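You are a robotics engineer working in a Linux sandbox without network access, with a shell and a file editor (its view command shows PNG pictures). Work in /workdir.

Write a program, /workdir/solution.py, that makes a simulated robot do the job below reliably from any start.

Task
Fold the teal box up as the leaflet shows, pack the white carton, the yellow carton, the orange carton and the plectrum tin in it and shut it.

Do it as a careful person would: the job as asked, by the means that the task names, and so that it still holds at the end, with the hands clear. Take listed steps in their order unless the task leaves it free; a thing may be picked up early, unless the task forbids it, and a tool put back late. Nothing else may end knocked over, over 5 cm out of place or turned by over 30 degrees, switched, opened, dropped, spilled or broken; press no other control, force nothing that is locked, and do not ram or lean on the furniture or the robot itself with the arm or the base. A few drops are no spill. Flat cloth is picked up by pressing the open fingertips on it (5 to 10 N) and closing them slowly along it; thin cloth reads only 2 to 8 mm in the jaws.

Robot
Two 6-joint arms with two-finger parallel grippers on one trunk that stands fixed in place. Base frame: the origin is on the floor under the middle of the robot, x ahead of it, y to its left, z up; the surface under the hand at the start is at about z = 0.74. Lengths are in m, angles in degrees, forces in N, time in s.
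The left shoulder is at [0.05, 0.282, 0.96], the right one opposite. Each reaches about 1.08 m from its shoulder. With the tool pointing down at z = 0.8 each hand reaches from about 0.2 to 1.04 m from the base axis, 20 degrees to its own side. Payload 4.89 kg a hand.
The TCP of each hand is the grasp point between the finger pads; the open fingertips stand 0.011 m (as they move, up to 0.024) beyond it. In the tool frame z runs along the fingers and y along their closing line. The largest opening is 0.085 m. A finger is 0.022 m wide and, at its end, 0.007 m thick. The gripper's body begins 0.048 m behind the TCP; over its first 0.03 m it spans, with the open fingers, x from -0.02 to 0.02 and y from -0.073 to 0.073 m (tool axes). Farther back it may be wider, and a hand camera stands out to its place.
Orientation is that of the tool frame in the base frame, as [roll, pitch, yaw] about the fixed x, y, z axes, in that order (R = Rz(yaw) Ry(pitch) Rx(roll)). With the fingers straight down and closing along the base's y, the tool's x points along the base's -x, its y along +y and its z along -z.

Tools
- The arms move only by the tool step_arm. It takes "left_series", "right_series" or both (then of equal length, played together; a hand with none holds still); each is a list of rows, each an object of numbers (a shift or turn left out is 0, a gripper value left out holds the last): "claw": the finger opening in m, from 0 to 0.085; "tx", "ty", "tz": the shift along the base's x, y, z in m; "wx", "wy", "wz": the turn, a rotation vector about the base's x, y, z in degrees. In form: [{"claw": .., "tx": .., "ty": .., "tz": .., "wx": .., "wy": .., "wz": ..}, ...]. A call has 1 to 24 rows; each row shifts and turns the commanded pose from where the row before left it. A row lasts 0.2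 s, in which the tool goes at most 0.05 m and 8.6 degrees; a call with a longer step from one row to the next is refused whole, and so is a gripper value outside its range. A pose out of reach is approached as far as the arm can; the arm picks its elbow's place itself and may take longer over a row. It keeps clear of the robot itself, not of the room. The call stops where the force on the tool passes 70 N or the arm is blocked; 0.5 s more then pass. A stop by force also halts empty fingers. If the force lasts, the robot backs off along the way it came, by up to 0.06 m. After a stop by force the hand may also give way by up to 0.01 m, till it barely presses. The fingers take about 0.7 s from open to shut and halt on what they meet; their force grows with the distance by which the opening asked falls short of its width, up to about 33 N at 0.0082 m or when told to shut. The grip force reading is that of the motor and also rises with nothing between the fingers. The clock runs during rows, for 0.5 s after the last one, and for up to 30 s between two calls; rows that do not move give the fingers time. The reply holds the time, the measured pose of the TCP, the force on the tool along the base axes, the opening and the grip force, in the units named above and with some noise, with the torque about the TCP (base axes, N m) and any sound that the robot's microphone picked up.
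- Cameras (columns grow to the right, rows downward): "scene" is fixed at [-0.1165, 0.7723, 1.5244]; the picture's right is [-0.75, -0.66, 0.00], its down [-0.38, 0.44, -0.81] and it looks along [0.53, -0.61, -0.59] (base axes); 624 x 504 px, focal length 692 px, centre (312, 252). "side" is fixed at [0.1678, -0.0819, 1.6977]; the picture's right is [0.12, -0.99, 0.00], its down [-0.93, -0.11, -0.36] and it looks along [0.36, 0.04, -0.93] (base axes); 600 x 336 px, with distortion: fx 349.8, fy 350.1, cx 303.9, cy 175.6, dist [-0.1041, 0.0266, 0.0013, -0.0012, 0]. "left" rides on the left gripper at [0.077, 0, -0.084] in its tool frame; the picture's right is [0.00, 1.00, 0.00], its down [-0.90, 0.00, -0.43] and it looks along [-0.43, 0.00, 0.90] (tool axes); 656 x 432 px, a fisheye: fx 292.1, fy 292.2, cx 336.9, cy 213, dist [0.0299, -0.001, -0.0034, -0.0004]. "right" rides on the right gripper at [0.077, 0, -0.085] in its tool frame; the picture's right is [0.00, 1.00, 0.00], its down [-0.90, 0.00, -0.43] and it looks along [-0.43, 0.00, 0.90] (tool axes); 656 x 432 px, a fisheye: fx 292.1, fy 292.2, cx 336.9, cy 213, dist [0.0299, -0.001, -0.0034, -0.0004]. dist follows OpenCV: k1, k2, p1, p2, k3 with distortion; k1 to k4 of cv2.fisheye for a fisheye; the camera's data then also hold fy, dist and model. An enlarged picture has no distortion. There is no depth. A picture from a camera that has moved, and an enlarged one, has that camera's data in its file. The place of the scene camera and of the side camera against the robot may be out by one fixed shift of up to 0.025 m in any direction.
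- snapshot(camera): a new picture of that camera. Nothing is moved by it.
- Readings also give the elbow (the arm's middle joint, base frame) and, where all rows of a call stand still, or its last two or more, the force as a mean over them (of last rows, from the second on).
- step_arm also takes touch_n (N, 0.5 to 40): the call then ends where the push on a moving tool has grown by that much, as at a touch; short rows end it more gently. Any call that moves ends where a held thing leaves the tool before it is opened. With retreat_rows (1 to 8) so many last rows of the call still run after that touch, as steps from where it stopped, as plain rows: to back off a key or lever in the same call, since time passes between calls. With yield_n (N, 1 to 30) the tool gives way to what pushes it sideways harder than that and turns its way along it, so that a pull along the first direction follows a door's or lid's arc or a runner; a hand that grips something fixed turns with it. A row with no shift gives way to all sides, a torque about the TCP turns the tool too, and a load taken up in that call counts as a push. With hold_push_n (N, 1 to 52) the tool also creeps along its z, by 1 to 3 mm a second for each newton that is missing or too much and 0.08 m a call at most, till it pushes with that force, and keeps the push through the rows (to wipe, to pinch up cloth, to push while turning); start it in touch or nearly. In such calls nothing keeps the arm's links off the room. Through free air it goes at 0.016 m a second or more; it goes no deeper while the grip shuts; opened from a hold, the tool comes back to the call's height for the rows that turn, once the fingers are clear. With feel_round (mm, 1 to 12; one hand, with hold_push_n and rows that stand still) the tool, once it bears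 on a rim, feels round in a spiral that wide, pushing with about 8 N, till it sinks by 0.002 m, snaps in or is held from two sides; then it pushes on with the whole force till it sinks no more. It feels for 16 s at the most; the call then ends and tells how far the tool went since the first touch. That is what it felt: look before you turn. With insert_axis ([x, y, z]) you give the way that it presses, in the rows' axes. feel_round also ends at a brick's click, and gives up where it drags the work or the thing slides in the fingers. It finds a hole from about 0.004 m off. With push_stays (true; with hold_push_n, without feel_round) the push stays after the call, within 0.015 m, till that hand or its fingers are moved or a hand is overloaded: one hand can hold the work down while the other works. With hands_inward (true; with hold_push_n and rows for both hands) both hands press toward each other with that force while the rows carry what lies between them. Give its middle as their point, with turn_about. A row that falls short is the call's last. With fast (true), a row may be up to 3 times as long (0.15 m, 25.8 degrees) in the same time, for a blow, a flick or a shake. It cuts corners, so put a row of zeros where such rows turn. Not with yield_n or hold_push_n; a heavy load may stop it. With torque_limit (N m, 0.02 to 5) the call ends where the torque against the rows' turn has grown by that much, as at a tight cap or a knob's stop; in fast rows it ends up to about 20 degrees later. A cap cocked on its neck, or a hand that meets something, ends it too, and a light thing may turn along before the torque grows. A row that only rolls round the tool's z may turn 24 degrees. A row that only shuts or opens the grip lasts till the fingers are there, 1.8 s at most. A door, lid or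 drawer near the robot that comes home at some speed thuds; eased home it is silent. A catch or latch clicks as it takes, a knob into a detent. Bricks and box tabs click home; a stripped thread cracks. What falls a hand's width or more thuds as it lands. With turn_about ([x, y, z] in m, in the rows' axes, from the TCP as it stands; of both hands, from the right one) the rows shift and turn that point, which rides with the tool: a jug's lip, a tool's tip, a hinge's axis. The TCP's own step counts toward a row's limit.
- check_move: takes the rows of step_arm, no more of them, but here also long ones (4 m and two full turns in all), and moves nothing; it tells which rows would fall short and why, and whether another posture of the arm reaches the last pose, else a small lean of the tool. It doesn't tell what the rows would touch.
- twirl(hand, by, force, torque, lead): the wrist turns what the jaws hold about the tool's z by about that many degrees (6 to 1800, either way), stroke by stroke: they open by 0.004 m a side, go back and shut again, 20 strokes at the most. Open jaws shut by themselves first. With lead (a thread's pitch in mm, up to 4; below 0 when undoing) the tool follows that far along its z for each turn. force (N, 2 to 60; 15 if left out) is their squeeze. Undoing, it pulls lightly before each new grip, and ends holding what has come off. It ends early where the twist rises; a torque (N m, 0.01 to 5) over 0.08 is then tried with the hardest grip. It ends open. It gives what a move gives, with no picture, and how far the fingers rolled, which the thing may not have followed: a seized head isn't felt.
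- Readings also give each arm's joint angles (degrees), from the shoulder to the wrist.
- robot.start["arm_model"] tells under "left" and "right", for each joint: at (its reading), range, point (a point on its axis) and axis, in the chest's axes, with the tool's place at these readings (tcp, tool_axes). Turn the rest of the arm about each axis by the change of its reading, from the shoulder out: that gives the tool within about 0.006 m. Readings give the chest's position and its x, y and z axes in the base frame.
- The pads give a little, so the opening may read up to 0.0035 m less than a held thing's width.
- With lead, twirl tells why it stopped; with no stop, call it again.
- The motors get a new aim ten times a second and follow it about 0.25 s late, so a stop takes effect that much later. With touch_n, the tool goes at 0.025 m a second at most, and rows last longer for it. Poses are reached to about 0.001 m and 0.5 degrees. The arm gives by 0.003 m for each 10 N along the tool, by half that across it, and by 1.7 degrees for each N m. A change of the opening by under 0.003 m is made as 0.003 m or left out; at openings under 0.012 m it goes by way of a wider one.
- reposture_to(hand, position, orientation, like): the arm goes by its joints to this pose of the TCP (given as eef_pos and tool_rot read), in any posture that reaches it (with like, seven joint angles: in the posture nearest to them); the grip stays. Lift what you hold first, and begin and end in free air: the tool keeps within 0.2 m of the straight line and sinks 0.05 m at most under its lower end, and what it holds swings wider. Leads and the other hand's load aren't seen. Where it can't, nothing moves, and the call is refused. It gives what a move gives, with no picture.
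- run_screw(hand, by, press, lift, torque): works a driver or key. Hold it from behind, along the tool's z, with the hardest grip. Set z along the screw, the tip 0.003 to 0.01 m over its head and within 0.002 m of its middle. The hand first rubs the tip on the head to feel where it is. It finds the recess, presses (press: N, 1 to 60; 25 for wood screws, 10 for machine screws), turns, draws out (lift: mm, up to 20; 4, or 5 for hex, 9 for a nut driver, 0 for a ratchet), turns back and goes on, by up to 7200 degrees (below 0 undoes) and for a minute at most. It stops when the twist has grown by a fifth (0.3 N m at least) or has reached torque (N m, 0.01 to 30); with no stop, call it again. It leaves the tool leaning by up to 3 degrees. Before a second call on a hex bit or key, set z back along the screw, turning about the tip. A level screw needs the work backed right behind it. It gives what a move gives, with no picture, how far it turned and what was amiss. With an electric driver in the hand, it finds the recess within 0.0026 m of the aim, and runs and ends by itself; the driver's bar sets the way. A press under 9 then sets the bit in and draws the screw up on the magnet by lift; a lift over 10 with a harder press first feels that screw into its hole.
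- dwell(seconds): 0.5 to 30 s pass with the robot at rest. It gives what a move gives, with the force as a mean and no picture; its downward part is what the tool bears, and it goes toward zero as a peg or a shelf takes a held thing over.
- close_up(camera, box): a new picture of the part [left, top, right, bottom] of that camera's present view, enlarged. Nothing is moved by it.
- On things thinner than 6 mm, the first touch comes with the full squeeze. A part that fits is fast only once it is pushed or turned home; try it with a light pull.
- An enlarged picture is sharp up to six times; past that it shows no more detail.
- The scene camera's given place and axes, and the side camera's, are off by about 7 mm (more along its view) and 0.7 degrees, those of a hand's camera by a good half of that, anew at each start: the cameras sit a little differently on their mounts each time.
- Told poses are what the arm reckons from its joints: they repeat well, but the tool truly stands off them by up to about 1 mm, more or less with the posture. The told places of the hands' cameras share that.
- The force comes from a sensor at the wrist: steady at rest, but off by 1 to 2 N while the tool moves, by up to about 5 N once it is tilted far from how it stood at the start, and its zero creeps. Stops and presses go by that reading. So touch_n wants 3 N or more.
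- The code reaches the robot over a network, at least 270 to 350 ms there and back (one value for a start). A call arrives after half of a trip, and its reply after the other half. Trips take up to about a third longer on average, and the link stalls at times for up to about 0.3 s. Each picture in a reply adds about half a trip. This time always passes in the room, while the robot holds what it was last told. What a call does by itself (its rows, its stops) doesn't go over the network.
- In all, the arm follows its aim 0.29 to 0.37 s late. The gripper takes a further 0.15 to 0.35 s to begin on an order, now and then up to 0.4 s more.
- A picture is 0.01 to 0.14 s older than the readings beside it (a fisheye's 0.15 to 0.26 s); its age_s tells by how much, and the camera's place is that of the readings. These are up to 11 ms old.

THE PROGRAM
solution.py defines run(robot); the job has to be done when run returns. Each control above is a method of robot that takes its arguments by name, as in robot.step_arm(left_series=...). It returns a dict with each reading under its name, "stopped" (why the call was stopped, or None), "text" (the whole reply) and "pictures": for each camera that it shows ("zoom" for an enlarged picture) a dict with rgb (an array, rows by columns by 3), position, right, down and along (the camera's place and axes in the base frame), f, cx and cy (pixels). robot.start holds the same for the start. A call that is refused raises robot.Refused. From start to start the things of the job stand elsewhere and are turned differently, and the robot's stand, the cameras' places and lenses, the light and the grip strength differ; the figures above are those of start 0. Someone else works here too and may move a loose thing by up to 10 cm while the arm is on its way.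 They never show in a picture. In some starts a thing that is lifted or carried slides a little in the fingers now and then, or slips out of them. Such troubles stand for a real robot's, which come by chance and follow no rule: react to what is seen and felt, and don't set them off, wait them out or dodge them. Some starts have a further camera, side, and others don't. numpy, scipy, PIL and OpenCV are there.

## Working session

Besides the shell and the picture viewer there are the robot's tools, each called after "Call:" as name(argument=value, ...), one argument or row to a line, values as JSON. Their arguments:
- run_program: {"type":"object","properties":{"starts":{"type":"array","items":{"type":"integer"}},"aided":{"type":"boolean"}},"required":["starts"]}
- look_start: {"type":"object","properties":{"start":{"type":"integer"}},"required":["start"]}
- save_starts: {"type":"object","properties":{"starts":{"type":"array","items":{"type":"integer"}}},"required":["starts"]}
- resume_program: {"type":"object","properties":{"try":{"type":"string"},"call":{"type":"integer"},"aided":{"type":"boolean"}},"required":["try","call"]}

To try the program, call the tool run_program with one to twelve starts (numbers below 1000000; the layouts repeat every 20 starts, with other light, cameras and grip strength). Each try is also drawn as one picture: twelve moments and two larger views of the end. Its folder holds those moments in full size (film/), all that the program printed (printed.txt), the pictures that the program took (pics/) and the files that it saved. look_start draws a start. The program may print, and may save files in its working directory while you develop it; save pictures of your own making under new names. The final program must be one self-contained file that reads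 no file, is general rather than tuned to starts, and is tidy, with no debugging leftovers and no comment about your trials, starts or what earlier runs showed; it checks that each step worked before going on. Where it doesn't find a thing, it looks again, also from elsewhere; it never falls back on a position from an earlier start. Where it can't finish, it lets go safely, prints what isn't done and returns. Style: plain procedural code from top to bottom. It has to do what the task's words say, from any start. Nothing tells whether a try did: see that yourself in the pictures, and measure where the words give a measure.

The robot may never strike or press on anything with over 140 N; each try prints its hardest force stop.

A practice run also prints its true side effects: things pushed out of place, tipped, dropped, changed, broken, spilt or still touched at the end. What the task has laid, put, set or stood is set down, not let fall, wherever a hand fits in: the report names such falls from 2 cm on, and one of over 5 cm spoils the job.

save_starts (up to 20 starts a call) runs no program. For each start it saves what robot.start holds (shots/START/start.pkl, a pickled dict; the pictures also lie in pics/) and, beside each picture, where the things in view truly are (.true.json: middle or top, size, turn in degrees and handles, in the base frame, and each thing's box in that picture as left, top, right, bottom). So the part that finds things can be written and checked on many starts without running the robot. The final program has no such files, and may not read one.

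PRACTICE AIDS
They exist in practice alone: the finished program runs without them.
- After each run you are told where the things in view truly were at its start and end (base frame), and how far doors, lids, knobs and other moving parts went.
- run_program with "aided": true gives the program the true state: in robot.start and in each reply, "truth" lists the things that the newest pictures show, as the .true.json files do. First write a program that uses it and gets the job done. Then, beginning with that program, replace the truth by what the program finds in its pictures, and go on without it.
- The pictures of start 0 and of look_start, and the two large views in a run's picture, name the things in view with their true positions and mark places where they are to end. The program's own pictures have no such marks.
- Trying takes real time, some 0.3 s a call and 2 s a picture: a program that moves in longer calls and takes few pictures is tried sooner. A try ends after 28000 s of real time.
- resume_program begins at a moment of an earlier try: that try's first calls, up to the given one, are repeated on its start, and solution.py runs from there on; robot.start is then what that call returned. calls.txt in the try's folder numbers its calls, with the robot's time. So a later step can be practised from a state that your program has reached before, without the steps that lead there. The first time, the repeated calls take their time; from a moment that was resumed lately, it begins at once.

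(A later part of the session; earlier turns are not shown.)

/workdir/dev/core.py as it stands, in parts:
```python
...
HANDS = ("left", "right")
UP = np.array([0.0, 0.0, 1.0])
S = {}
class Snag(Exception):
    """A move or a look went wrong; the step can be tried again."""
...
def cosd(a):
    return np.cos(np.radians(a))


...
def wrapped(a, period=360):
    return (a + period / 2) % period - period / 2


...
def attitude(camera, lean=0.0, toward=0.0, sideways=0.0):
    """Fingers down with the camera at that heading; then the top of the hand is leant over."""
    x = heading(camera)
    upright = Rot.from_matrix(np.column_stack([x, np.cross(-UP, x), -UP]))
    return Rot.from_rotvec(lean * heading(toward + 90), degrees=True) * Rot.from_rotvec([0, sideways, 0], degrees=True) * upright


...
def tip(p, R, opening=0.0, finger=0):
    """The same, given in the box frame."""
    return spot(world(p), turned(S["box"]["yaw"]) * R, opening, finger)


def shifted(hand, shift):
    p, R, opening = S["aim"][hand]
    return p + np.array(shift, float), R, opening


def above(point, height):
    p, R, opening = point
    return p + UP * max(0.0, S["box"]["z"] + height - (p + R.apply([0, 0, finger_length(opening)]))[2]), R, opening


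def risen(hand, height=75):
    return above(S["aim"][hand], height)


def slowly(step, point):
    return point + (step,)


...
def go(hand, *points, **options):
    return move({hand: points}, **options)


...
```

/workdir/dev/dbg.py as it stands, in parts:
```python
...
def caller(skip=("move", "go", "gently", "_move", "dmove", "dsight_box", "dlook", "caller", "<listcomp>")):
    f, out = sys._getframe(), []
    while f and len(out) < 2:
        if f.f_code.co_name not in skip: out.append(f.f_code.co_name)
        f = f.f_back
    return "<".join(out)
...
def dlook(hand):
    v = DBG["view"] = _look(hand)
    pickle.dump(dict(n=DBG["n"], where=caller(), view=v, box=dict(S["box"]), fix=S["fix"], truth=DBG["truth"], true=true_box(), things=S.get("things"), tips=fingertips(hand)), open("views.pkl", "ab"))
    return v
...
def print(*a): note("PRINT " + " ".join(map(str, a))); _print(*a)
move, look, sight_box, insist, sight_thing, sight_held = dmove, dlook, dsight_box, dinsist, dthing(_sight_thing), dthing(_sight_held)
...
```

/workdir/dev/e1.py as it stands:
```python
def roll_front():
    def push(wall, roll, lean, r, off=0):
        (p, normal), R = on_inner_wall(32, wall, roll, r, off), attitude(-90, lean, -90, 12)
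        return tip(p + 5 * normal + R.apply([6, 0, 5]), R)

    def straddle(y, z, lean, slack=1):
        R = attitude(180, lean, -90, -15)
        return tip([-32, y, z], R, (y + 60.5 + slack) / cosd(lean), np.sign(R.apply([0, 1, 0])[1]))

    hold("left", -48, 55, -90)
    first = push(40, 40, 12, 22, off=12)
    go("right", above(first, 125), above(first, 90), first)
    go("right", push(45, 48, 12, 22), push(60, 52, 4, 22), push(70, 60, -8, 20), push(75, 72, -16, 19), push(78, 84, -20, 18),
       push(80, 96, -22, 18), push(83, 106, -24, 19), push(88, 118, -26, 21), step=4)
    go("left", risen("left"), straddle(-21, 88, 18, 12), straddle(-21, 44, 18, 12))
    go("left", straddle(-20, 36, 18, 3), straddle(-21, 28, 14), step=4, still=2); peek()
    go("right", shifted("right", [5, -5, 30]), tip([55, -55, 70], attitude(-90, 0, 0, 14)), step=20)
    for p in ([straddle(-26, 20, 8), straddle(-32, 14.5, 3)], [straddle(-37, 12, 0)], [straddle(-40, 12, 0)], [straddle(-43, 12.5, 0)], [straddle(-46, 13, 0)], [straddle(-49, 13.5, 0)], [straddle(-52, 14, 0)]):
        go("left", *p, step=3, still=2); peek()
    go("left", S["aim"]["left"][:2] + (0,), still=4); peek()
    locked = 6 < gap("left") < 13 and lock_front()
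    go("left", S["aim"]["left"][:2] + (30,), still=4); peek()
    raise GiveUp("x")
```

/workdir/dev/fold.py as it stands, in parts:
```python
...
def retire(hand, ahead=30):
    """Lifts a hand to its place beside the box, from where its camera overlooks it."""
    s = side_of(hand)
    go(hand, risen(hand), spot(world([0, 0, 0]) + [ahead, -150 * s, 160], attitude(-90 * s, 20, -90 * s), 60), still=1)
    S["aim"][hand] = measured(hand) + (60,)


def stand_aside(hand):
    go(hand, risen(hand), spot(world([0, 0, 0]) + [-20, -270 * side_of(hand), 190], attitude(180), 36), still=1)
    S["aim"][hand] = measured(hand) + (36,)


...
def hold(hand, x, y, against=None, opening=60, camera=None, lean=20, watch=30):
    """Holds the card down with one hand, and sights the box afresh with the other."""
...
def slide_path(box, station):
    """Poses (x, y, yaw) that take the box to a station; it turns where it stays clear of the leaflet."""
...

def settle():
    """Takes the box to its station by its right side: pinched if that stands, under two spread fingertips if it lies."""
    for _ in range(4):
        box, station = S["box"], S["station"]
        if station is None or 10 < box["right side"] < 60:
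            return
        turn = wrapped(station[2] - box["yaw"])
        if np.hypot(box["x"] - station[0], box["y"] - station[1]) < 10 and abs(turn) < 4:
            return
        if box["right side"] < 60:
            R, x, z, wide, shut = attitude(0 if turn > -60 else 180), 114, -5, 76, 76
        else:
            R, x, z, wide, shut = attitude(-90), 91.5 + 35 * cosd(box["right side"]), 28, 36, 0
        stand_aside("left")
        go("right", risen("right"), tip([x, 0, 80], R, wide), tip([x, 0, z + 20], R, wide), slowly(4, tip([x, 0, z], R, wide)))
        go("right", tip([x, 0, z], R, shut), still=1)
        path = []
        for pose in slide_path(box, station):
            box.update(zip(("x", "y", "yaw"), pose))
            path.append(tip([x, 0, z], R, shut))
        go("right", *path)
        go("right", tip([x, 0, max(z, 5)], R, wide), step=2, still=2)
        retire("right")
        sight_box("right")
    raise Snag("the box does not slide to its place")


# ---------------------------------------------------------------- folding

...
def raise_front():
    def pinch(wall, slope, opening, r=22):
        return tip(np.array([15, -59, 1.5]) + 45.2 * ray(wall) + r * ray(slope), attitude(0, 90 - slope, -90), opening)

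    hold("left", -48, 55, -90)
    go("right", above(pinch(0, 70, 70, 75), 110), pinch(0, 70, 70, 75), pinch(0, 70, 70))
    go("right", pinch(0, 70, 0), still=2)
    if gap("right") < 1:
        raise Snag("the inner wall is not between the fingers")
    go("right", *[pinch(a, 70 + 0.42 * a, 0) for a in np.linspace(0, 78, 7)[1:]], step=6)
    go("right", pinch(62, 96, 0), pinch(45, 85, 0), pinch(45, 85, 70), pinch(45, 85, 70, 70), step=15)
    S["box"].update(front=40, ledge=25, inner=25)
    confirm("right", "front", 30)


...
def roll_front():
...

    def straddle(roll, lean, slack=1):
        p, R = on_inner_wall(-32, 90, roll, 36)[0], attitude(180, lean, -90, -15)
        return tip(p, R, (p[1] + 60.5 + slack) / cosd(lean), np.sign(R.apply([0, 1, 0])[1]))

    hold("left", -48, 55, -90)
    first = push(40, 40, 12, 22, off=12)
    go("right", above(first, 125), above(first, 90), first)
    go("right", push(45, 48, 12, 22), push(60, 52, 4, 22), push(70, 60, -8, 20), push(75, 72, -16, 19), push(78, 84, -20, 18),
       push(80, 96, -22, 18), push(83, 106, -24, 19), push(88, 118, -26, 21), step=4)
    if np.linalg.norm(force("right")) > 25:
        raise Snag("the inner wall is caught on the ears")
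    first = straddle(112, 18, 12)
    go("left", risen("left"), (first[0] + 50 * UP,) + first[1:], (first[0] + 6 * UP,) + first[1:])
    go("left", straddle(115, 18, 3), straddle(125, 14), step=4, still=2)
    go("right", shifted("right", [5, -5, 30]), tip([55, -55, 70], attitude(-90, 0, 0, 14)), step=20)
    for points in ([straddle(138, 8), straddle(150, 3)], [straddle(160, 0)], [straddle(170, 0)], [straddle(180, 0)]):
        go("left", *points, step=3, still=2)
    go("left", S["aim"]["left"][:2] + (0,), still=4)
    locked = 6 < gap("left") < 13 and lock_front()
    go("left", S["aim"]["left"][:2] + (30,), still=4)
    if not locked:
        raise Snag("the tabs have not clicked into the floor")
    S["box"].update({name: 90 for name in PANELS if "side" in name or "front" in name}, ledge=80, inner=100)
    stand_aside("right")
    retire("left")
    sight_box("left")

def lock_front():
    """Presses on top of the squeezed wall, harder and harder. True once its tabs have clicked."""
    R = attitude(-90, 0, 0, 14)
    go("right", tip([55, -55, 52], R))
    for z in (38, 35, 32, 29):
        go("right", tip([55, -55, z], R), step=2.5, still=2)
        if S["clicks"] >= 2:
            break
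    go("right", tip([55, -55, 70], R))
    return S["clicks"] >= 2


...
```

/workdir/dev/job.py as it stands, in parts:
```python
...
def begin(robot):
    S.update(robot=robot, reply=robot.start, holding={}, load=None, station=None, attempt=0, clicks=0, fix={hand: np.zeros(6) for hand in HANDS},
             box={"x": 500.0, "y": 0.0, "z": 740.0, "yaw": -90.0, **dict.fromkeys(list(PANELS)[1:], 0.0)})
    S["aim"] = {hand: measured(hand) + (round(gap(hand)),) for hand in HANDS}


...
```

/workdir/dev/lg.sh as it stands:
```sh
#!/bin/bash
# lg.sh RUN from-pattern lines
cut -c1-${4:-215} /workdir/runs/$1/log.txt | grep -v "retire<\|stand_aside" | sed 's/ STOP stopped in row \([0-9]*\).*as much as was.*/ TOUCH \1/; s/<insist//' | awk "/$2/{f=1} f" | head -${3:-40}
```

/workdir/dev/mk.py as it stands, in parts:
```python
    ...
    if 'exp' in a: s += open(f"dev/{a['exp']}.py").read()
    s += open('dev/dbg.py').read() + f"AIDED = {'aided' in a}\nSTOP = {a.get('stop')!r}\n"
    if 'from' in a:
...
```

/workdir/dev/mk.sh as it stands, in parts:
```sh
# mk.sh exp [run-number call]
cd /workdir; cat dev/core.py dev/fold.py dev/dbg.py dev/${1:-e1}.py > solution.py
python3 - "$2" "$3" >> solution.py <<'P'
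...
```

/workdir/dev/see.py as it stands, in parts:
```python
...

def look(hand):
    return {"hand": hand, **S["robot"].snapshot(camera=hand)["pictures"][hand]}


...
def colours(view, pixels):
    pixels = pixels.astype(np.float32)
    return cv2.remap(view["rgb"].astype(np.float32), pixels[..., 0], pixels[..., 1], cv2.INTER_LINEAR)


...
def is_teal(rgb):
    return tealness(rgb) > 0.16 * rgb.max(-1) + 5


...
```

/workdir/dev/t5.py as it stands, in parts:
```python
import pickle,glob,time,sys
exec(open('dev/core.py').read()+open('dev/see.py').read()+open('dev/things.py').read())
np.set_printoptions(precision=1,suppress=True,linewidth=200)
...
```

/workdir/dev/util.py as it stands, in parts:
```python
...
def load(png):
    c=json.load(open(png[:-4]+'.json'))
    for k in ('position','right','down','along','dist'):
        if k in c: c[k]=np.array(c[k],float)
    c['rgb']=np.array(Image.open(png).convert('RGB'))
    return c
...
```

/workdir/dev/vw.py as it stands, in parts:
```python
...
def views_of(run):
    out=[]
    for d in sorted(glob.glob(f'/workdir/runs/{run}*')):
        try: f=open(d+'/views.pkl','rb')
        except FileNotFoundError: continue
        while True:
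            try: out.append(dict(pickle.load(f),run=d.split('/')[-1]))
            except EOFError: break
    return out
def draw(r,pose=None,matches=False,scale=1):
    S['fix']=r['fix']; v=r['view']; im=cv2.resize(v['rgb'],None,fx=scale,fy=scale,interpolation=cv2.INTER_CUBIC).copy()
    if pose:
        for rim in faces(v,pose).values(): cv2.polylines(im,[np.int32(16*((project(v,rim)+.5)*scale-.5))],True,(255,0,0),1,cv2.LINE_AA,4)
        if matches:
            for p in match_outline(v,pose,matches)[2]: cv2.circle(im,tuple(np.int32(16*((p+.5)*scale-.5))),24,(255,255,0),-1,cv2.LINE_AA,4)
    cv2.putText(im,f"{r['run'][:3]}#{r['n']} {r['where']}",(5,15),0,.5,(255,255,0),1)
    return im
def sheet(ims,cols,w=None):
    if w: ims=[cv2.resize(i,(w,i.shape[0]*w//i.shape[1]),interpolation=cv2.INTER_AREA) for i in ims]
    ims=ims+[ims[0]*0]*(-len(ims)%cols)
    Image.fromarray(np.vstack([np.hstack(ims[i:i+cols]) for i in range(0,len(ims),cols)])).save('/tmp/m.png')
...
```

```bash
cd /workdir; python3 - <<'E'
s=open('dev/fold.py').read()
a=s.index('    def straddle(roll, lean, slack=1):'); b=s.index('    hold("left", -48, 55, -90)\n    first = push')
s=s[:a]+'''    def straddle(y, z, lean=0, slack=1):
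        R = attitude(180, lean, -90, -15)
        return tip([-32, y, z], R, (y + 60.5 + slack) / cosd(lean), np.sign(R.apply([0, 1, 0])[1]))

'''+s[b:]
a=s.index('    first = straddle(112, 18, 12)'); b=s.index('    locked = 6 <')
s=s[:a]+'''    go("left", risen("left"), straddle(-21, 88, 18, 12), straddle(-21, 44, 18, 12))
    go("left", straddle(-20, 36, 18, 3), straddle(-21, 28, 14), step=4, still=2)
    go("right", shifted("right", [5, -5, 30]), tip([55, -55, 70], attitude(-90, 0, 0, 14)), step=20)
    go("left", straddle(-26, 20, 8), straddle(-32, 14.5, 3), straddle(-37, 12), step=3, still=1)
    for y in (-41, -45, -49, -52):
        go("left", straddle(y, 12 - (y + 41) / 6), still=2)
    go("left", S["aim"]["left"][:2] + (0,), still=4)
'''+s[b:]
s=s.replace('''    go("right", tip([55, -55, 52], R))
    for z in (38, 35, 32, 29):''','''    move({"left": [shifted("left", -3 * UP)], "right": [tip([55, -55, 52], R)]})
    for z in (37, 33, 29, 26):''')
open('dev/fold.py','w').write(s)
E
dev/lg.sh 054_start5 "fold the right side" 34 170| grep "BOX\|PRINT\|=="; dev/lg.sh 054_start5 "pack the orange" 60 | grep -v BOX
```

```text
== 3 fold the right side
#43 BOX settle<hold [ 507.   -10.8 -145.5] moved [  38.   -30.8 -415.5] err [-0.  -0.8  0.5] 
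#53 BOX settle<hold [ 491.4   20.2 -109.7] moved [ 22.4   0.2 -19.7] err [-0.6  0.2  0.3] 
#61 BOX settle<hold [479.3  16.6 -96.4] moved [10.3 -3.4 -6.4] err [-0.7 -0.4 -0.4] 
#69 BOX settle<hold [478.3  16.5 -95.5] moved [ 9.3 -3.5 -5.5] err [-0.7 -0.5  0.5] 
PRINT Trying again to fold the right side: the box does not slide to its place
#79 BOX settle<hold [475.5  17.9 -93.4] moved [ 6.5 -2.1 -3.4] err [-0.5 -0.1 -0.4] 
#83 BOX hold<fold_side [475.5  17.5 -93.4] moved [ 0.  -0.4 -0. ] err [-0.5 -0.5 -0.4] 
== 18 pack the orange carton
#318 t=736.4 pick_up<pack r [281.5 -17.6  56.2] err [-0.7 -1.4  1.1] F [-0.4  0.7 -0.4] o 48.1 
#319 THING sight_thing orange carton local [295.2 -13.3  20. ] yaw 0 moved 13.3 err [-0.5  0.  -0.2] 0 tilt 0
#320 t=738.8 pick_up<pack r [294.8 -14.5  56.2] err [-0.5 -1.2  1.1] F [-0.1  0.7 -0.5] o 48.1 
#321 THING sight_thing orange carton local [295.2 -13.3  20. ] yaw 0 moved 0.0 err [-0.5  0.  -0.2] 0 tilt 0
#322 t=741.2 pick_up<pack r [294.8 -14.5  56.2] err [-0.5 -1.2  1.1] F [-0.3  0.7 -0.6] o 48.1 
#323 t=744.2 pick_up<pack r [295.1 -14.8   9.2] err [-0.2 -1.5  1.1] F [-0.2  0.5 -0.4] o 48.1 
#324 t=745.8 pick_up<pack r [294.9 -14.6   9.2] err [-0.4 -1.3  0.9] F [-0.2  0.2 -0.3] o 32.0 
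#325 t=747.4 pick_up<pack r [295.  -14.3  39.1] err [-0.3 -1.   0.8] F [-0.1  0.1 -2.1] o 32.0 
#326 t=750.0 put_down<pack r [116.7  -1.5  65.3] err [0. 0. 0.] F [-0.3  0.2 -0.7] o 28.8 STOP stopped in row 9 (right hand): the held thing left the tool; the commanded pose is now the measured one 
PRINT Trying again to pack the orange carton: it slipped out of the fingers
#330 t=757.7 hunt<pack r [116.5  28.3 170.6] err [-0.4 -0.2  0.6] F [-0.1  0.4 -0.7] o 60.0 
#335 t=768.4 pick_up<pack r [166.6  -1.7  55.5] err [ 0.3 -0.2  0.4] F [-0.4  0.   0. ] o 48.1 
PRINT Trying again to pack the orange carton: the orange carton is not in sight
#340 t=775.9 hunt<pack r [166.4  28.3 170.2] err [-0.  -0.2  0.2] F [-0.5 -0.1 -0.5] o 60.0 
#345 t=786.6 pick_up<pack r [207.5  56.3  55.8] err [0.9 0.  0.7] F [-0.5  0.2 -0.5] o 48.1 
#346 THING sight_thing orange carton local [205.6  55.7  20. ] yaw 0 moved 1.1 err [ 0.1  0.6 -0.2] 0 tilt 0
#347 t=789.0 pick_up<pack r [206.5  55.8  55.9] err [1.  0.  0.8] F [-0.5  0.4 -0.7] o 48.1 
#348 t=792.0 pick_up<pack r [207.   55.2   8.6] err [ 1.4 -0.6  0.5] F [-0.2  0.4  0.1] o 48.1 
#349 t=793.6 pick_up<pack r [206.7  55.4   8.8] err [ 1.2 -0.4  0.5] F [-0.5  0.3 -0.3] o 32.0 
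#350 t=795.2 pick_up<pack r [206.8  55.2  38.7] err [ 1.3 -0.6  0.4] F [-0.5 -0.1 -1.9] o 32.0 
#351 t=798.2 put_down<pack r [43.9  2.2 65.1] err [ 0.8 -0.8 -0.2] F [-0.1  0.2 -1.9] o 32.0 
#352 THING sight_held orange carton local [43.4  2.7 77.1] yaw -180 score 1.07 off [ 0.5  0.5 12. ] err [ 0.1  0.4 -0.1] -1 tilt 0
#353 t=800.1 put_down<pack r [44.   2.4 65.2] err [ 0.4 -0.2 -0.1] F [-0.2  0.  -1.8] o 32.0 
#354 t=804.3 put_down<pack r [44.1  2.1 11.1] err [0. 0. 0.] F [-0.6  0.4  0. ] o 32.0 TOUCH 17
#355 t=806.3 let_go<put_down r [44.2  2.1 12.1] err [ 0.1 -0.   0. ] F [-0.3  0.4 -0.1] o 40.5 
#356 t=808.0 let_go<put_down r [44.1  1.9 37.2] err [-0.  -0.2  0.1] F [-0.4 -0.1 -1.5] o 40.5 
#357 t=809.8 put_down<pack r [43.3  3.1 78.7] err [0.3 0.1 0.6] F [-0.6  0.4 -1. ] o 40.5 
#358 THING sight_thing orange carton local [43.5  2.5 23. ] yaw 0 moved 0.9 err [-0.1  0.3 -0.2] -1 tilt 0
== 19 push the cartons together
#362 t=818.0 close_ranks r [74.7  2.9 55. ] err [-0.3 -0.  -0. ] F [-0.8  0.5 -0.2] o 30.4 
#363 t=820.8 close_ranks r [74.8  2.9 12.7] err [-0.2 -0.  -0.3] F [-0.6  0.3 -0.3] o 30.4 
#364 t=823.6 close_ranks r [31.6  2.8 12.4] err [-0.4 -0.1 -0.7] F [ 0.5  1.2 -0.4] o 30.8 
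#365 t=825.2 close_ranks r [39.5  2.7 74.4] err [-0.5 -0.3 -0.6] F [-0.6  0.4 -1.2] o 30.4 
== 20 pack the plectrum tin
#371 t=835.4 pick_up<pack r [ 219.6 -120.9   50.2] err [ 0.2 -0.9 -0.9] F [-1.1  0.4 -0.6] o 64.4 
PRINT Trying again to pack the plectrum tin: the plectrum tin is not in sight
#376 t=843.0 hunt<pack r [219.6 -90.4 168.8] err [-0.1 -0.4 -1.3] F [-0.6  0.4 -0.8] o 60.5 
#378 t=845.7 look_round<hunt l [-169.9  -25.5  345. ] err [-0.2 -1.2  0. ] F [-0.4 -0.2 -0.3] o 0.0 r [210.2 -28.7 344.2] err [-0.  -0.7 -0.8] F [-0.6 -0.3 -0.1] o 0.0 
#384 t=857.4 pick_up<pack r [ 252.  -123.8   49.8] err [-0.1 -1.6 -1.2] F [-0.5  0.8 -0.3] o 63.9 
PRINT Trying again to pack the plectrum tin: the plectrum tin is not in sight
#389 t=864.6 hunt<pack r [252.4 -92.7 168.7] err [ 0.1 -0.5 -1.3] F [-0.3  0.8 -0.4] o 60.0 
#394 t=874.9 pick_up<pack r [ 253.7 -123.    49.6] err [-0.9 -1.2 -1.4] F [-0.3  0.6 -0.8] o 63.9 
PRINT Trying again to pack the plectrum tin: the plectrum tin is not in sight
#399 t=882.1 hunt<pack r [253.9 -92.7 168.7] err [-0.9 -0.9 -1.3] F [-0.8  0.7 -0.5] o 60.0 
#404 t=892.4 pick_up<pack r [ 252.8 -123.7   49.5] err [-0.6 -1.4 -1.5] F [-0.6  0.4 -0.5] o 63.9 
PRINT Trying again to pack the plectrum tin: the plectrum tin is not in sight
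PRINT The job is not done: could not pack the plectrum tin
```

```bash
cd /workdir; python3 dev/vw.py 054_start5 331 336 341 372 377 385 plain c=3 w=500; dev/lg.sh 054_start5 "fold the right side" 14 190
```

```text
== 3 fold the right side
#35 t=70.0 settle<hold r [114.2  -0.2   3. ] err [ 0.1 -0.2  6.9] F [-3.   1.9 16.3] o 78.9 
#36 t=71.3 settle<hold r [114.2  -0.2   3. ] err [ 0.1 -0.2  6.9] F [-3.1  1.8 16.4] o 78.9 
#39 t=88.1 settle<hold r [113.4  -2.8   2.9] err [-0.6 -2.5  6.2] F [-0.3 -7.5 16.8] o 80.5 
#41 t=91.5 settle<hold r [114.5  -0.3   4.8] err [ 0.5 -0.3 -0.3] F [ 0.2  0.  -0.3] o 76.4 
#43 BOX settle<hold [ 507.   -10.8 -145.5] moved [  38.   -30.8 -415.5] err [-0.  -0.8  0.5] 
#45 t=99.9 settle<hold r [113.5   0.    3.1] err [-0.5  0.   6.6] F [ 4.6  0.8 16.1] o 80.0 
#46 t=101.3 settle<hold r [113.5   0.    3. ] err [-0.5  0.   6.5] F [ 4.6  0.8 16.1] o 80.0 
#49 t=110.8 settle<hold r [114.8  -1.6  -1.6] err [ 0.8 -1.7  1.1] F [-0.3 -5.1  8.2] o 82.1 
#51 t=114.4 settle<hold r [113.7  -0.2   4.7] err [-0.3 -0.2 -0.2] F [-0.  -0.2 -0.5] o 75.7 
#53 BOX settle<hold [ 491.4   20.2 -109.7] moved [ 22.4   0.2 -19.7] err [-0.6  0.2  0.3] 
#55 t=122.7 settle<hold r [114.3   0.1   2.8] err [0.3 0.1 6.3] F [ 4.  -1.9 16.2] o 80.0 
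#56 t=124.1 settle<hold r [114.2   0.2   2.8] err [0.2 0.2 6.3] F [ 3.9 -1.9 16.3] o 80.0 
#57 t=127.3 settle<hold r [111.7  -1.1   2.8] err [-2.2 -0.9  6.3] F [-4.1 -4.5 16.2] o 80.0 
```

View /tmp/m.png

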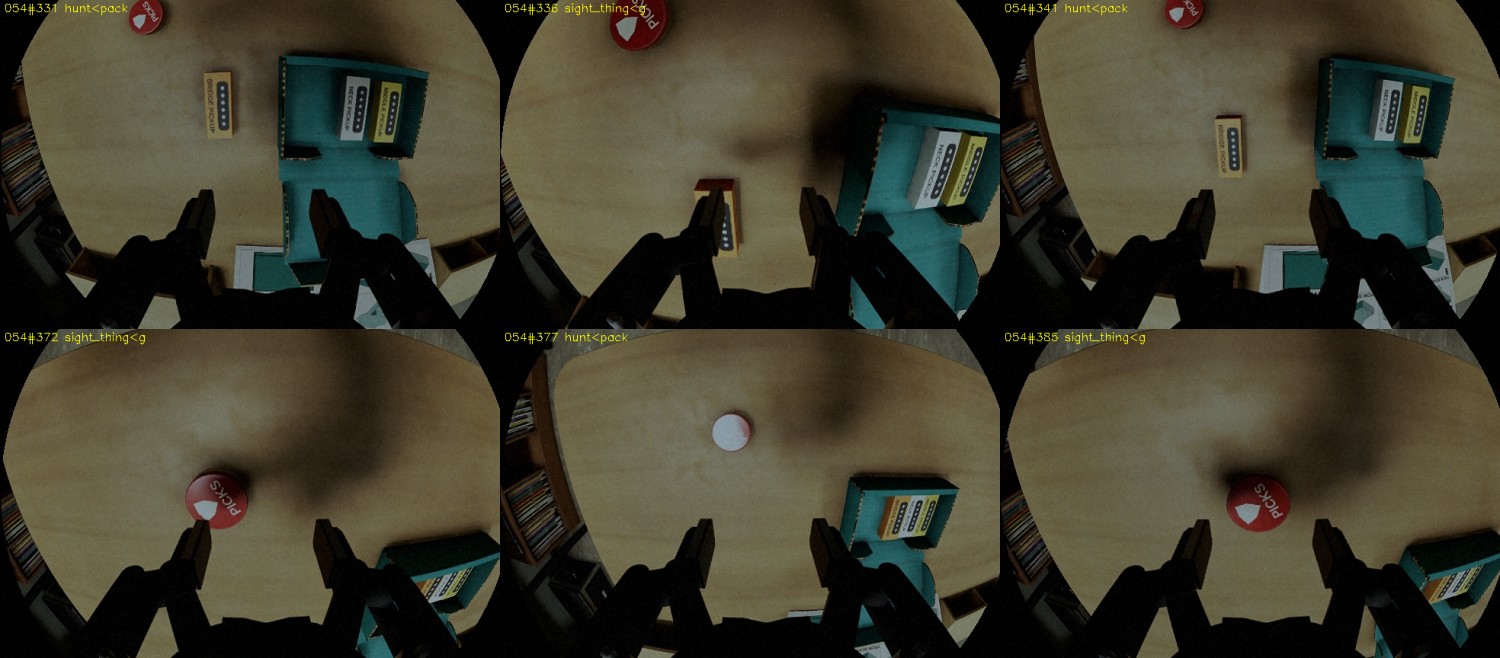

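```bash
cd /workdir; ls shots | wc -l; cat > /tmp/a.py <<'E'
exec(open('/workdir/dev/vw.py').read().split("if __name__")[0])
ims=[]
for run in sorted(glob.glob('/workdir/runs/037*'))+sorted(glob.glob('/workdir/runs/054*')):
    R=views_of(run.split('/')[-1]+'')
    R=[r for r in R if r['run']==run.split('/')[-1]]
    out=run.split('/')[-1]
    for h in HANDS:
        vs=[r['view'] for r in R if r['view']['hand']==h]
        m=[]
        for v in vs[:4]+vs[-3:]:
            rgb=v['rgb'][20:300,130:530].reshape(-1,3).astype(float)
            w=rgb[(rgb[:,0]>rgb[:,1])&(rgb[:,1]>rgb[:,2])&(rgb[:,0]>0.6*np.percentile(rgb[:,0],90))]
            m.append(np.median(w,0))
        m=np.array(m); t=vs[2]['rgb'].reshape(-1,3).astype(float); t=t[is_teal(t)]
        out+=f" {h[0]} wood {m[2]} R range {m[:,0].min():.0f}-{m[:,0].max():.0f} teal {np.median(t,0)}"
    print(out); ims.append(R[5]['view']['rgb'])
sheet(ims,4,380)
E
python3 /tmp/a.py
```

```text
20Traceback (most recent call last):
  File "/tmp/a.py", line 14, in <module>
    m=np.array(m); t=vs[2]['rgb'].reshape(-1,3).astype(float); t=t[is_teal(t)]
                     ~~^^^
IndexError: list index out of range
```

View /tmp/m.png

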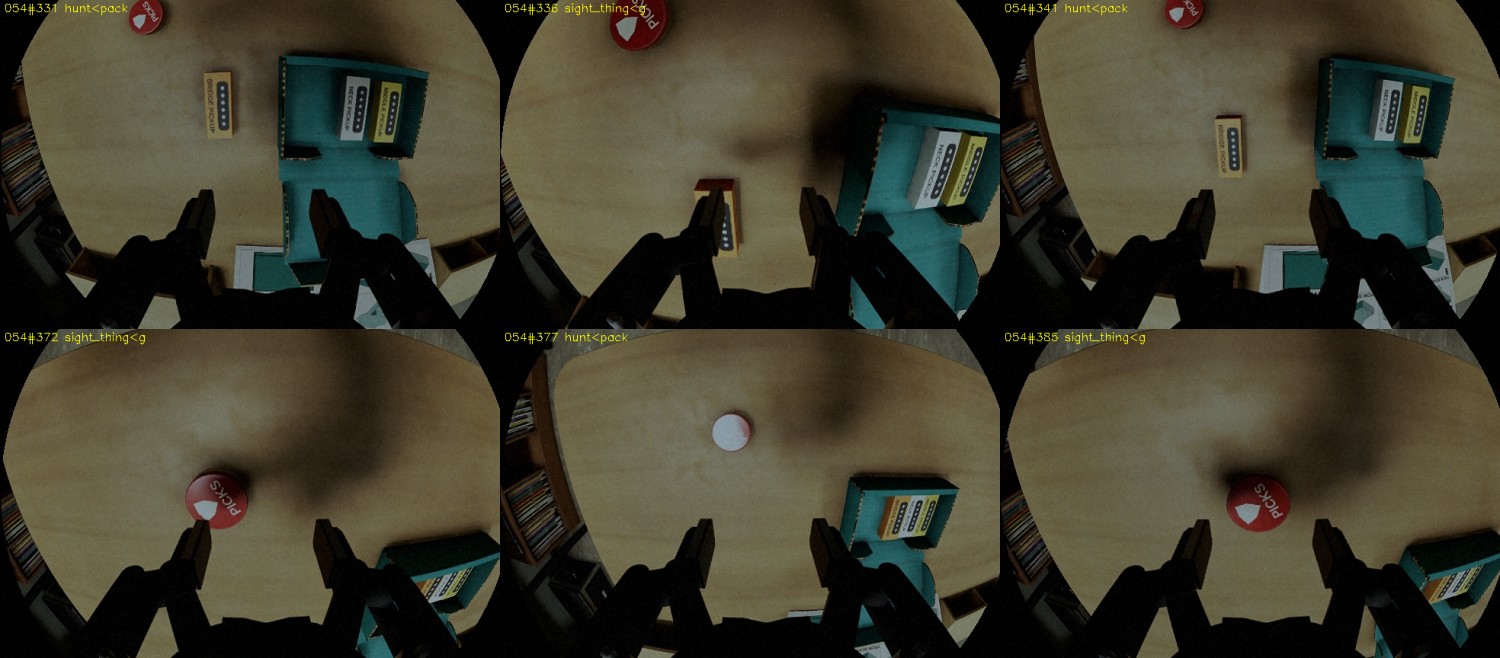

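```bash
cd /workdir; cat > /tmp/a.py <<'E'
exec(open('/workdir/dev/vw.py').read().split("if __name__")[0])
ims=[]
for n in range(20):
    st=pickle.load(open(f'/workdir/shots/{n}/start.pkl','rb')); out=f"{n:2d}"
    for h in HANDS:
        im=st['pictures'][h]['rgb']; rgb=im[:300,130:530].reshape(-1,3).astype(float)
        w=rgb[(rgb[:,0]>1.15*rgb[:,2])&(rgb[:,0]>rgb[:,1])]; w=np.median(w[w[:,0]>np.percentile(w[:,0],60)],0)
        t=im.reshape(-1,3).astype(float); t=np.median(t[is_teal(t)],0)
        out+=f" {h[0]} wood {w} {100*w[1:]/w[0]} teal {t} max {np.percentile(im.reshape(-1,3),99.5,axis=0)}"
    print(out); ims.append(st['pictures']['right']['rgb'])
sheet(ims,5,300)
E
python3 /tmp/a.py
```

```text
 0 l wood [206. 173. 121.] [84.  58.7] teal [ 88. 176. 169.] max [252. 245. 232.] r wood [210. 184. 135.] [87.6 64.3] teal [ 82. 169. 163.] max [235. 232. 222.]
 1 l wood [204. 174. 122.] [85.3 59.8] teal [ 88. 173. 164.] max [238. 231. 215.] r wood [201. 177. 133.] [88.1 66.2] teal [ 83. 170. 167.] max [221. 219. 212.]
 2 l wood [212. 194. 147.] [91.5 69.3] teal [112. 201. 196.] max [244. 245. 231.] r wood [222. 193. 152.] [86.9 68.5] teal [110. 186. 178.] max [238. 226. 217.]
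 3 l wood [231. 203. 152.] [87.9 65.8] teal [109. 208. 204.] max [255. 255. 248.] r wood [216. 193. 146.] [89.4 67.6] teal [100. 192. 186.] max [246. 244. 233.]
 4 l wood [203. 185. 149.] [91.1 73.4] teal [ 86. 169. 169.] max [231. 230. 227.] r wood [253. 230. 183.] [90.9 72.3] teal [107. 209. 204.] max [255. 255. 255.]
 5 l wood [207. 175. 129.] [84.5 62.3] teal [ 66. 133. 122.] max [245. 238. 228.] r wood [117. 113.  86.] [96.6 73.5] teal [26. 71. 71.] max [136. 146. 148.]
 6 l wood [224. 184. 128.] [82.1 57.1] teal [ 89. 170. 158.] max [255. 251. 233.] r wood [197. 167. 117.] [84.8 59.4] teal [ 70. 145. 137.] max [234. 227. 217.]
 7 l wood [212. 180. 134.] [84.9 63.2] teal [ 81. 159. 155.] max [239. 227. 218.] r wood [206. 176. 128.] [85.4 62.1] teal [ 69. 145. 140.] max [250. 229. 219.]
 8 l wood [208. 188. 152.] [90.4 73.1] teal [ 90. 180. 184.] max [234. 235. 233.] r wood [228. 202. 161.] [88.6 70.6] teal [ 87. 177. 180.] max [253. 248. 245.]
 9 l wood [225. 194. 143.] [86.2 63.6] teal [ 83. 170. 166.] max [255. 252. 242.] r wood [186. 164. 125.] [88.2 67.2] teal [ 62. 134. 129.] max [207. 206. 199.]
10 l wood [206. 181. 137.] [87.9 66.5] teal [ 81. 161. 155.] max [235. 229. 219.] r wood [239. 207. 164.] [86.6 68.6] teal [ 88. 170. 162.] max [255. 246. 235.]
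11 l wood [224. 200. 162.] [89.3 72.3] teal [102. 189. 189.] max [250. 246. 237.] r wood [216. 194. 158.] [89.8 73.1] teal [ 93. 181. 185.] max [242. 237. 235.]
12 l wood [216. 182. 134.] [84.3 62. ] teal [ 70. 143. 138.] max [246. 236. 227.] r wood [234. 201. 154.] [85.9 65.8] teal [ 64. 135. 129.] max [255. 247. 240.]
13 l wood [217. 173. 116.] [79.7 53.5] teal [ 86. 164. 152.] max [255. 252. 233.] r wood [200. 170. 122.] [85. 61.] teal [ 70. 148. 142.] max [227. 220. 211.]
14 l wood [224. 194. 149.] [86.6 66.5] teal [106. 193. 188.] max [255. 249. 235.] r wood [194. 168. 128.] [86.6 66. ] teal [ 88. 161. 153.] max [222. 212. 200.]
15 l wood [181. 158. 122.] [87.3 67.4] teal [ 76. 155. 157.] max [210. 207. 202.] r wood [236. 213. 172.] [90.3 72.9] teal [ 97. 196. 197.] max [255. 255. 255.]
16 l wood [236. 207. 153.] [87.7 64.8] teal [109. 198. 190.] max [255. 255. 253.] r wood [228. 205. 160.] [89.9 70.2] teal [102. 188. 179.] max [250. 246. 237.]
17 l wood [254. 229. 181.] [90.2 71.3] teal [145. 241. 236.] max [255. 255. 255.] r wood [207. 192. 156.] [92.8 75.4] teal [101. 181. 175.] max [218. 216. 209.]
18 l wood [198. 163. 110.] [82.3 55.6] teal [ 81. 160. 150.] max [236. 229. 215.] r wood [209. 174. 122.] [83.3 58.4] teal [ 79. 153. 138.] max [237. 224. 207.]
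19 l wood [187. 169. 126.] [90.4 67.4] teal [ 86. 173. 169.] max [222. 225. 214.] r wood [214. 189. 140.] [88.3 65.4] teal [ 92. 181. 172.] max [235. 228. 214.]
```

View /tmp/m.png

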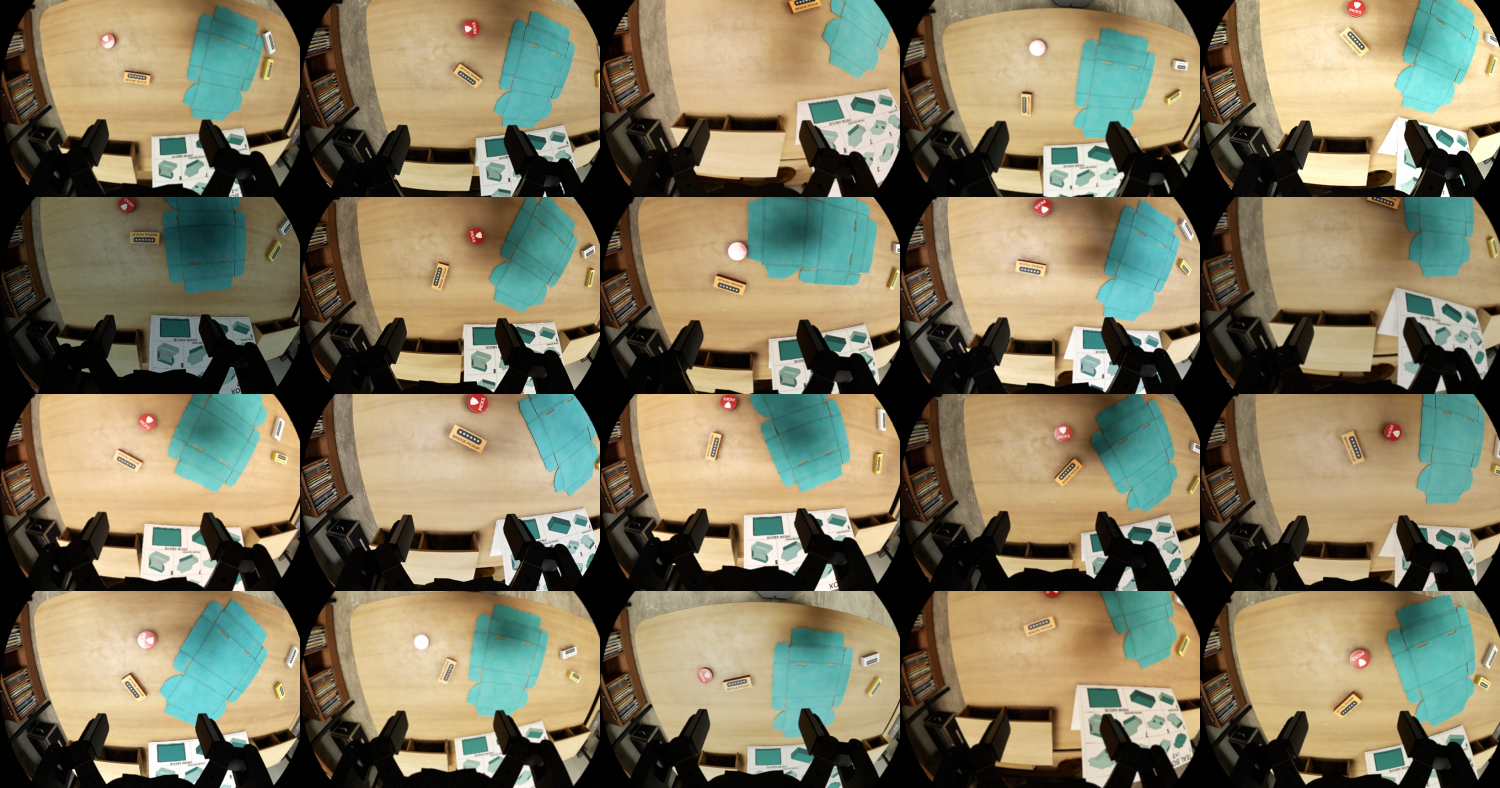

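```bash
cd /workdir; python3 - <<'E'
s=open('dev/see.py').read()
s=s.replace('''    return {"hand": hand, **S["robot"].snapshot(camera=hand)["pictures"][hand]}
''','''    """A picture from a hand, with the camera's brightness and colour cast evened out on the table's wood."""
    view = S["robot"].snapshot(camera=hand)["pictures"][hand]
    if hand not in S["gain"]:
        S["gain"][hand] = wood_gain(view["rgb"])
    return {**view, "hand": hand, "rgb": np.float32(view["rgb"] * S["gain"][hand])}
''').replace('''def look(hand):''','''def wood_gain(rgb):
    warm = rgb[rgb[..., 0] > 1.15 * rgb[..., 2]]
    return np.array([210, 183, 135]) / np.median(warm[warm[:, 0] >= np.percentile(warm[:, 0], 60)], axis=0)


def look(hand):''').replace('cv2.remap(view["rgb"].astype(np.float32), ','cv2.remap(view["rgb"], ')
open('dev/see.py','w').write(s)
s=open('dev/job.py').read()
s=s.replace('attempt=0, clicks=0, fix=','attempt=0, clicks=0, gain={}, fix=')
open('dev/job.py','w').write(s)
s=open('dev/dbg.py').read()
s=s.replace('where=caller(), view=v,','where=caller(), view={**v, "rgb": np.uint8(np.round(v["rgb"] / S["gain"][hand]))}, gain=S["gain"][hand],')
open('dev/dbg.py','w').write(s)
s=open('dev/vw.py').read()
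s=s.replace('''            except EOFError: break
    return out''','''            except EOFError: break
    G={}
    for r in out:
        r['gain']=G.setdefault((r['run'],r['view']['hand']),r['gain'] if 'gain' in r else wood_gain(r['view']['rgb']))
    return out
def V(r):
    S['fix']=r['fix']; return {**r['view'],'rgb':np.float32(r['view']['rgb']*r['gain'])}''').replace("v=r['view']; im=cv2.resize(v['rgb'],","v=V(r); im=cv2.resize(np.uint8(np.clip(v['rgb'],0,255)),")
open('dev/vw.py','w').write(s)

s=open('dev/fold.py').read()
a=s.index('def settle():'); b=s.index('# ---------------------------------------------------------------- folding')
s=s[:a]+'''def settle():
    """Takes the box to its station: by its right side once that stands, under two spread fingertips till then."""
    for _ in range(6):
        box, station = S["box"], S["station"]
        if station is None or 10 < box["right side"] < 60:
            return
        turn = wrapped(station[2] - box["yaw"])
        if np.hypot(box["x"] - station[0], box["y"] - station[1]) < 10 and abs(turn) < 4:
            return
        if box["right side"] < 60:
            R, grip, wide, shut = attitude(0 if turn > -60 else 180), np.array([108, 120, -3]), 80, 80
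        else:
            R, grip, wide, shut = attitude(-90), np.array([91.5 + 35 * cosd(box["right side"]), 0, 28]), 36, 0
        stand_aside("left")
        go("right", risen("right"), above(tip(grip, R, wide), 80), tip(grip + 20 * UP, R, wide), slowly(4, tip(grip, R, wide)))
        go("right", tip(grip, R, shut), still=1)
        path = []
        for pose in slide_path(box, station):
            box.update(zip(("x", "y", "yaw"), pose))
            path.append(tip(grip, R, shut))
        go("right", *path)
        go("right", above(tip(grip, R, wide), 5), step=2, still=2)
        retire("right")
        sight_box("right")
    raise Snag("the box does not slide to its place")


'''+s[b:]
open('dev/fold.py','w').write(s)
E
cat dev/t1.py dev/t5.py; python3 dev/mk.py aided stop="right side"
```

```text
import pickle,glob,time,sys
exec(open('dev/core.py').read()+open('dev/see.py').read())
np.set_printoptions(precision=2,suppress=True,linewidth=200)
tags=sys.argv[1]
for d in sorted(glob.glob('runs/037_*')):
    shots,T=pickle.load(open(d+'/survey.pkl','rb'))
    V={(t,h):dict(p,hand=h) for t,h,p,_ in shots}
    S['fix']={h:np.zeros(6) for h in HANDS}
    t0=time.time()
    pose=search_box([V['A',h] for h in HANDS],dict(x=550,y=0,z=740,yaw=0),range(-180,180,4),(300,350))
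    t1=time.time()
    views=[V[t,h] for t in tags for h in HANDS]
    p,q=fit_box(views,pose,dict(x=30,y=30,yaw=10,z=float(sys.argv[2])),True,(14,10,6,4,3,3))
    b=T['teal box']
    m=S['debug'][1]
    print(d[-2:],np.array([p['x']-1000*b['centre'][0],p['y']-1000*b['centre'][1],(p['yaw']-b['yaw']+180)%360-180,p['z']-740]),round(q,2),len(m),np.array([np.median(m),np.median(abs(m))]),S['fix']['left'],S['fix']['right'],round(t1-t0,1),round(time.time()-t1,1))
    pickle.dump((p,S['fix']),open(d+'/calib.pkl','wb'))
import pickle,glob,time,sys
exec(open('dev/core.py').read()+open('dev/see.py').read()+open('dev/things.py').read())
np.set_printoptions(precision=1,suppress=True,linewidth=200)
for d in sorted(glob.glob('runs/037_*')):
    shots,T=pickle.load(open(d+'/survey.pkl','rb'))
    V={(t,h):dict(p,hand=h) for t,h,p,_ in shots}
    S['box'],S['fix']=pickle.load(open(d+'/calib.pkl','rb'))
    def name(f):
        n=min(CARTONS+(TIN,),key=lambda n:np.linalg.norm(1000*np.array(T[n]['centre'][:2])-f['at'][:2])); e=np.linalg.norm(1000*np.array(T[n]['centre'][:2])-f['at'][:2])
        return f"{n[0]}:{f['score']:.2f}/{e:.0f}" if e<15 else f"X{f['score']:.2f}@{f['at'][0]:.0f},{f['at'][1]:.0f}"
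    tb=measure_table([V[t,h] for t in 'AB' for h in HANDS])
    views=[V[t,h] for t in 'ABCD' for h in HANDS]
    ok=lambda f: tb['edge']+20<f['at'][0]<tb['leaflet']-30 and tb['right']<f['at'][1]<tb['left']
    C=apart([f for v in views for f in cartons_in(v,np.array([520,-220*side_of(v['hand']),760]),300) if ok(f)])
    P=apart([f for v in views for f in tins_in(v,np.array([520,-220*side_of(v['hand']),756]),300) if ok(f)])
    t=T[TIN]; c=1000*np.array(t['centre'])+[0,0,8]; f=tins_in(V["y50","right"],c,8,0.5,.6)[0]
    print(d[-2:],list(map(int,tb.values())),' '.join(map(name,C[:5])),'|',' '.join(map(name,P[:3])),'|',round(f['score'],2),f['at']-c)
```

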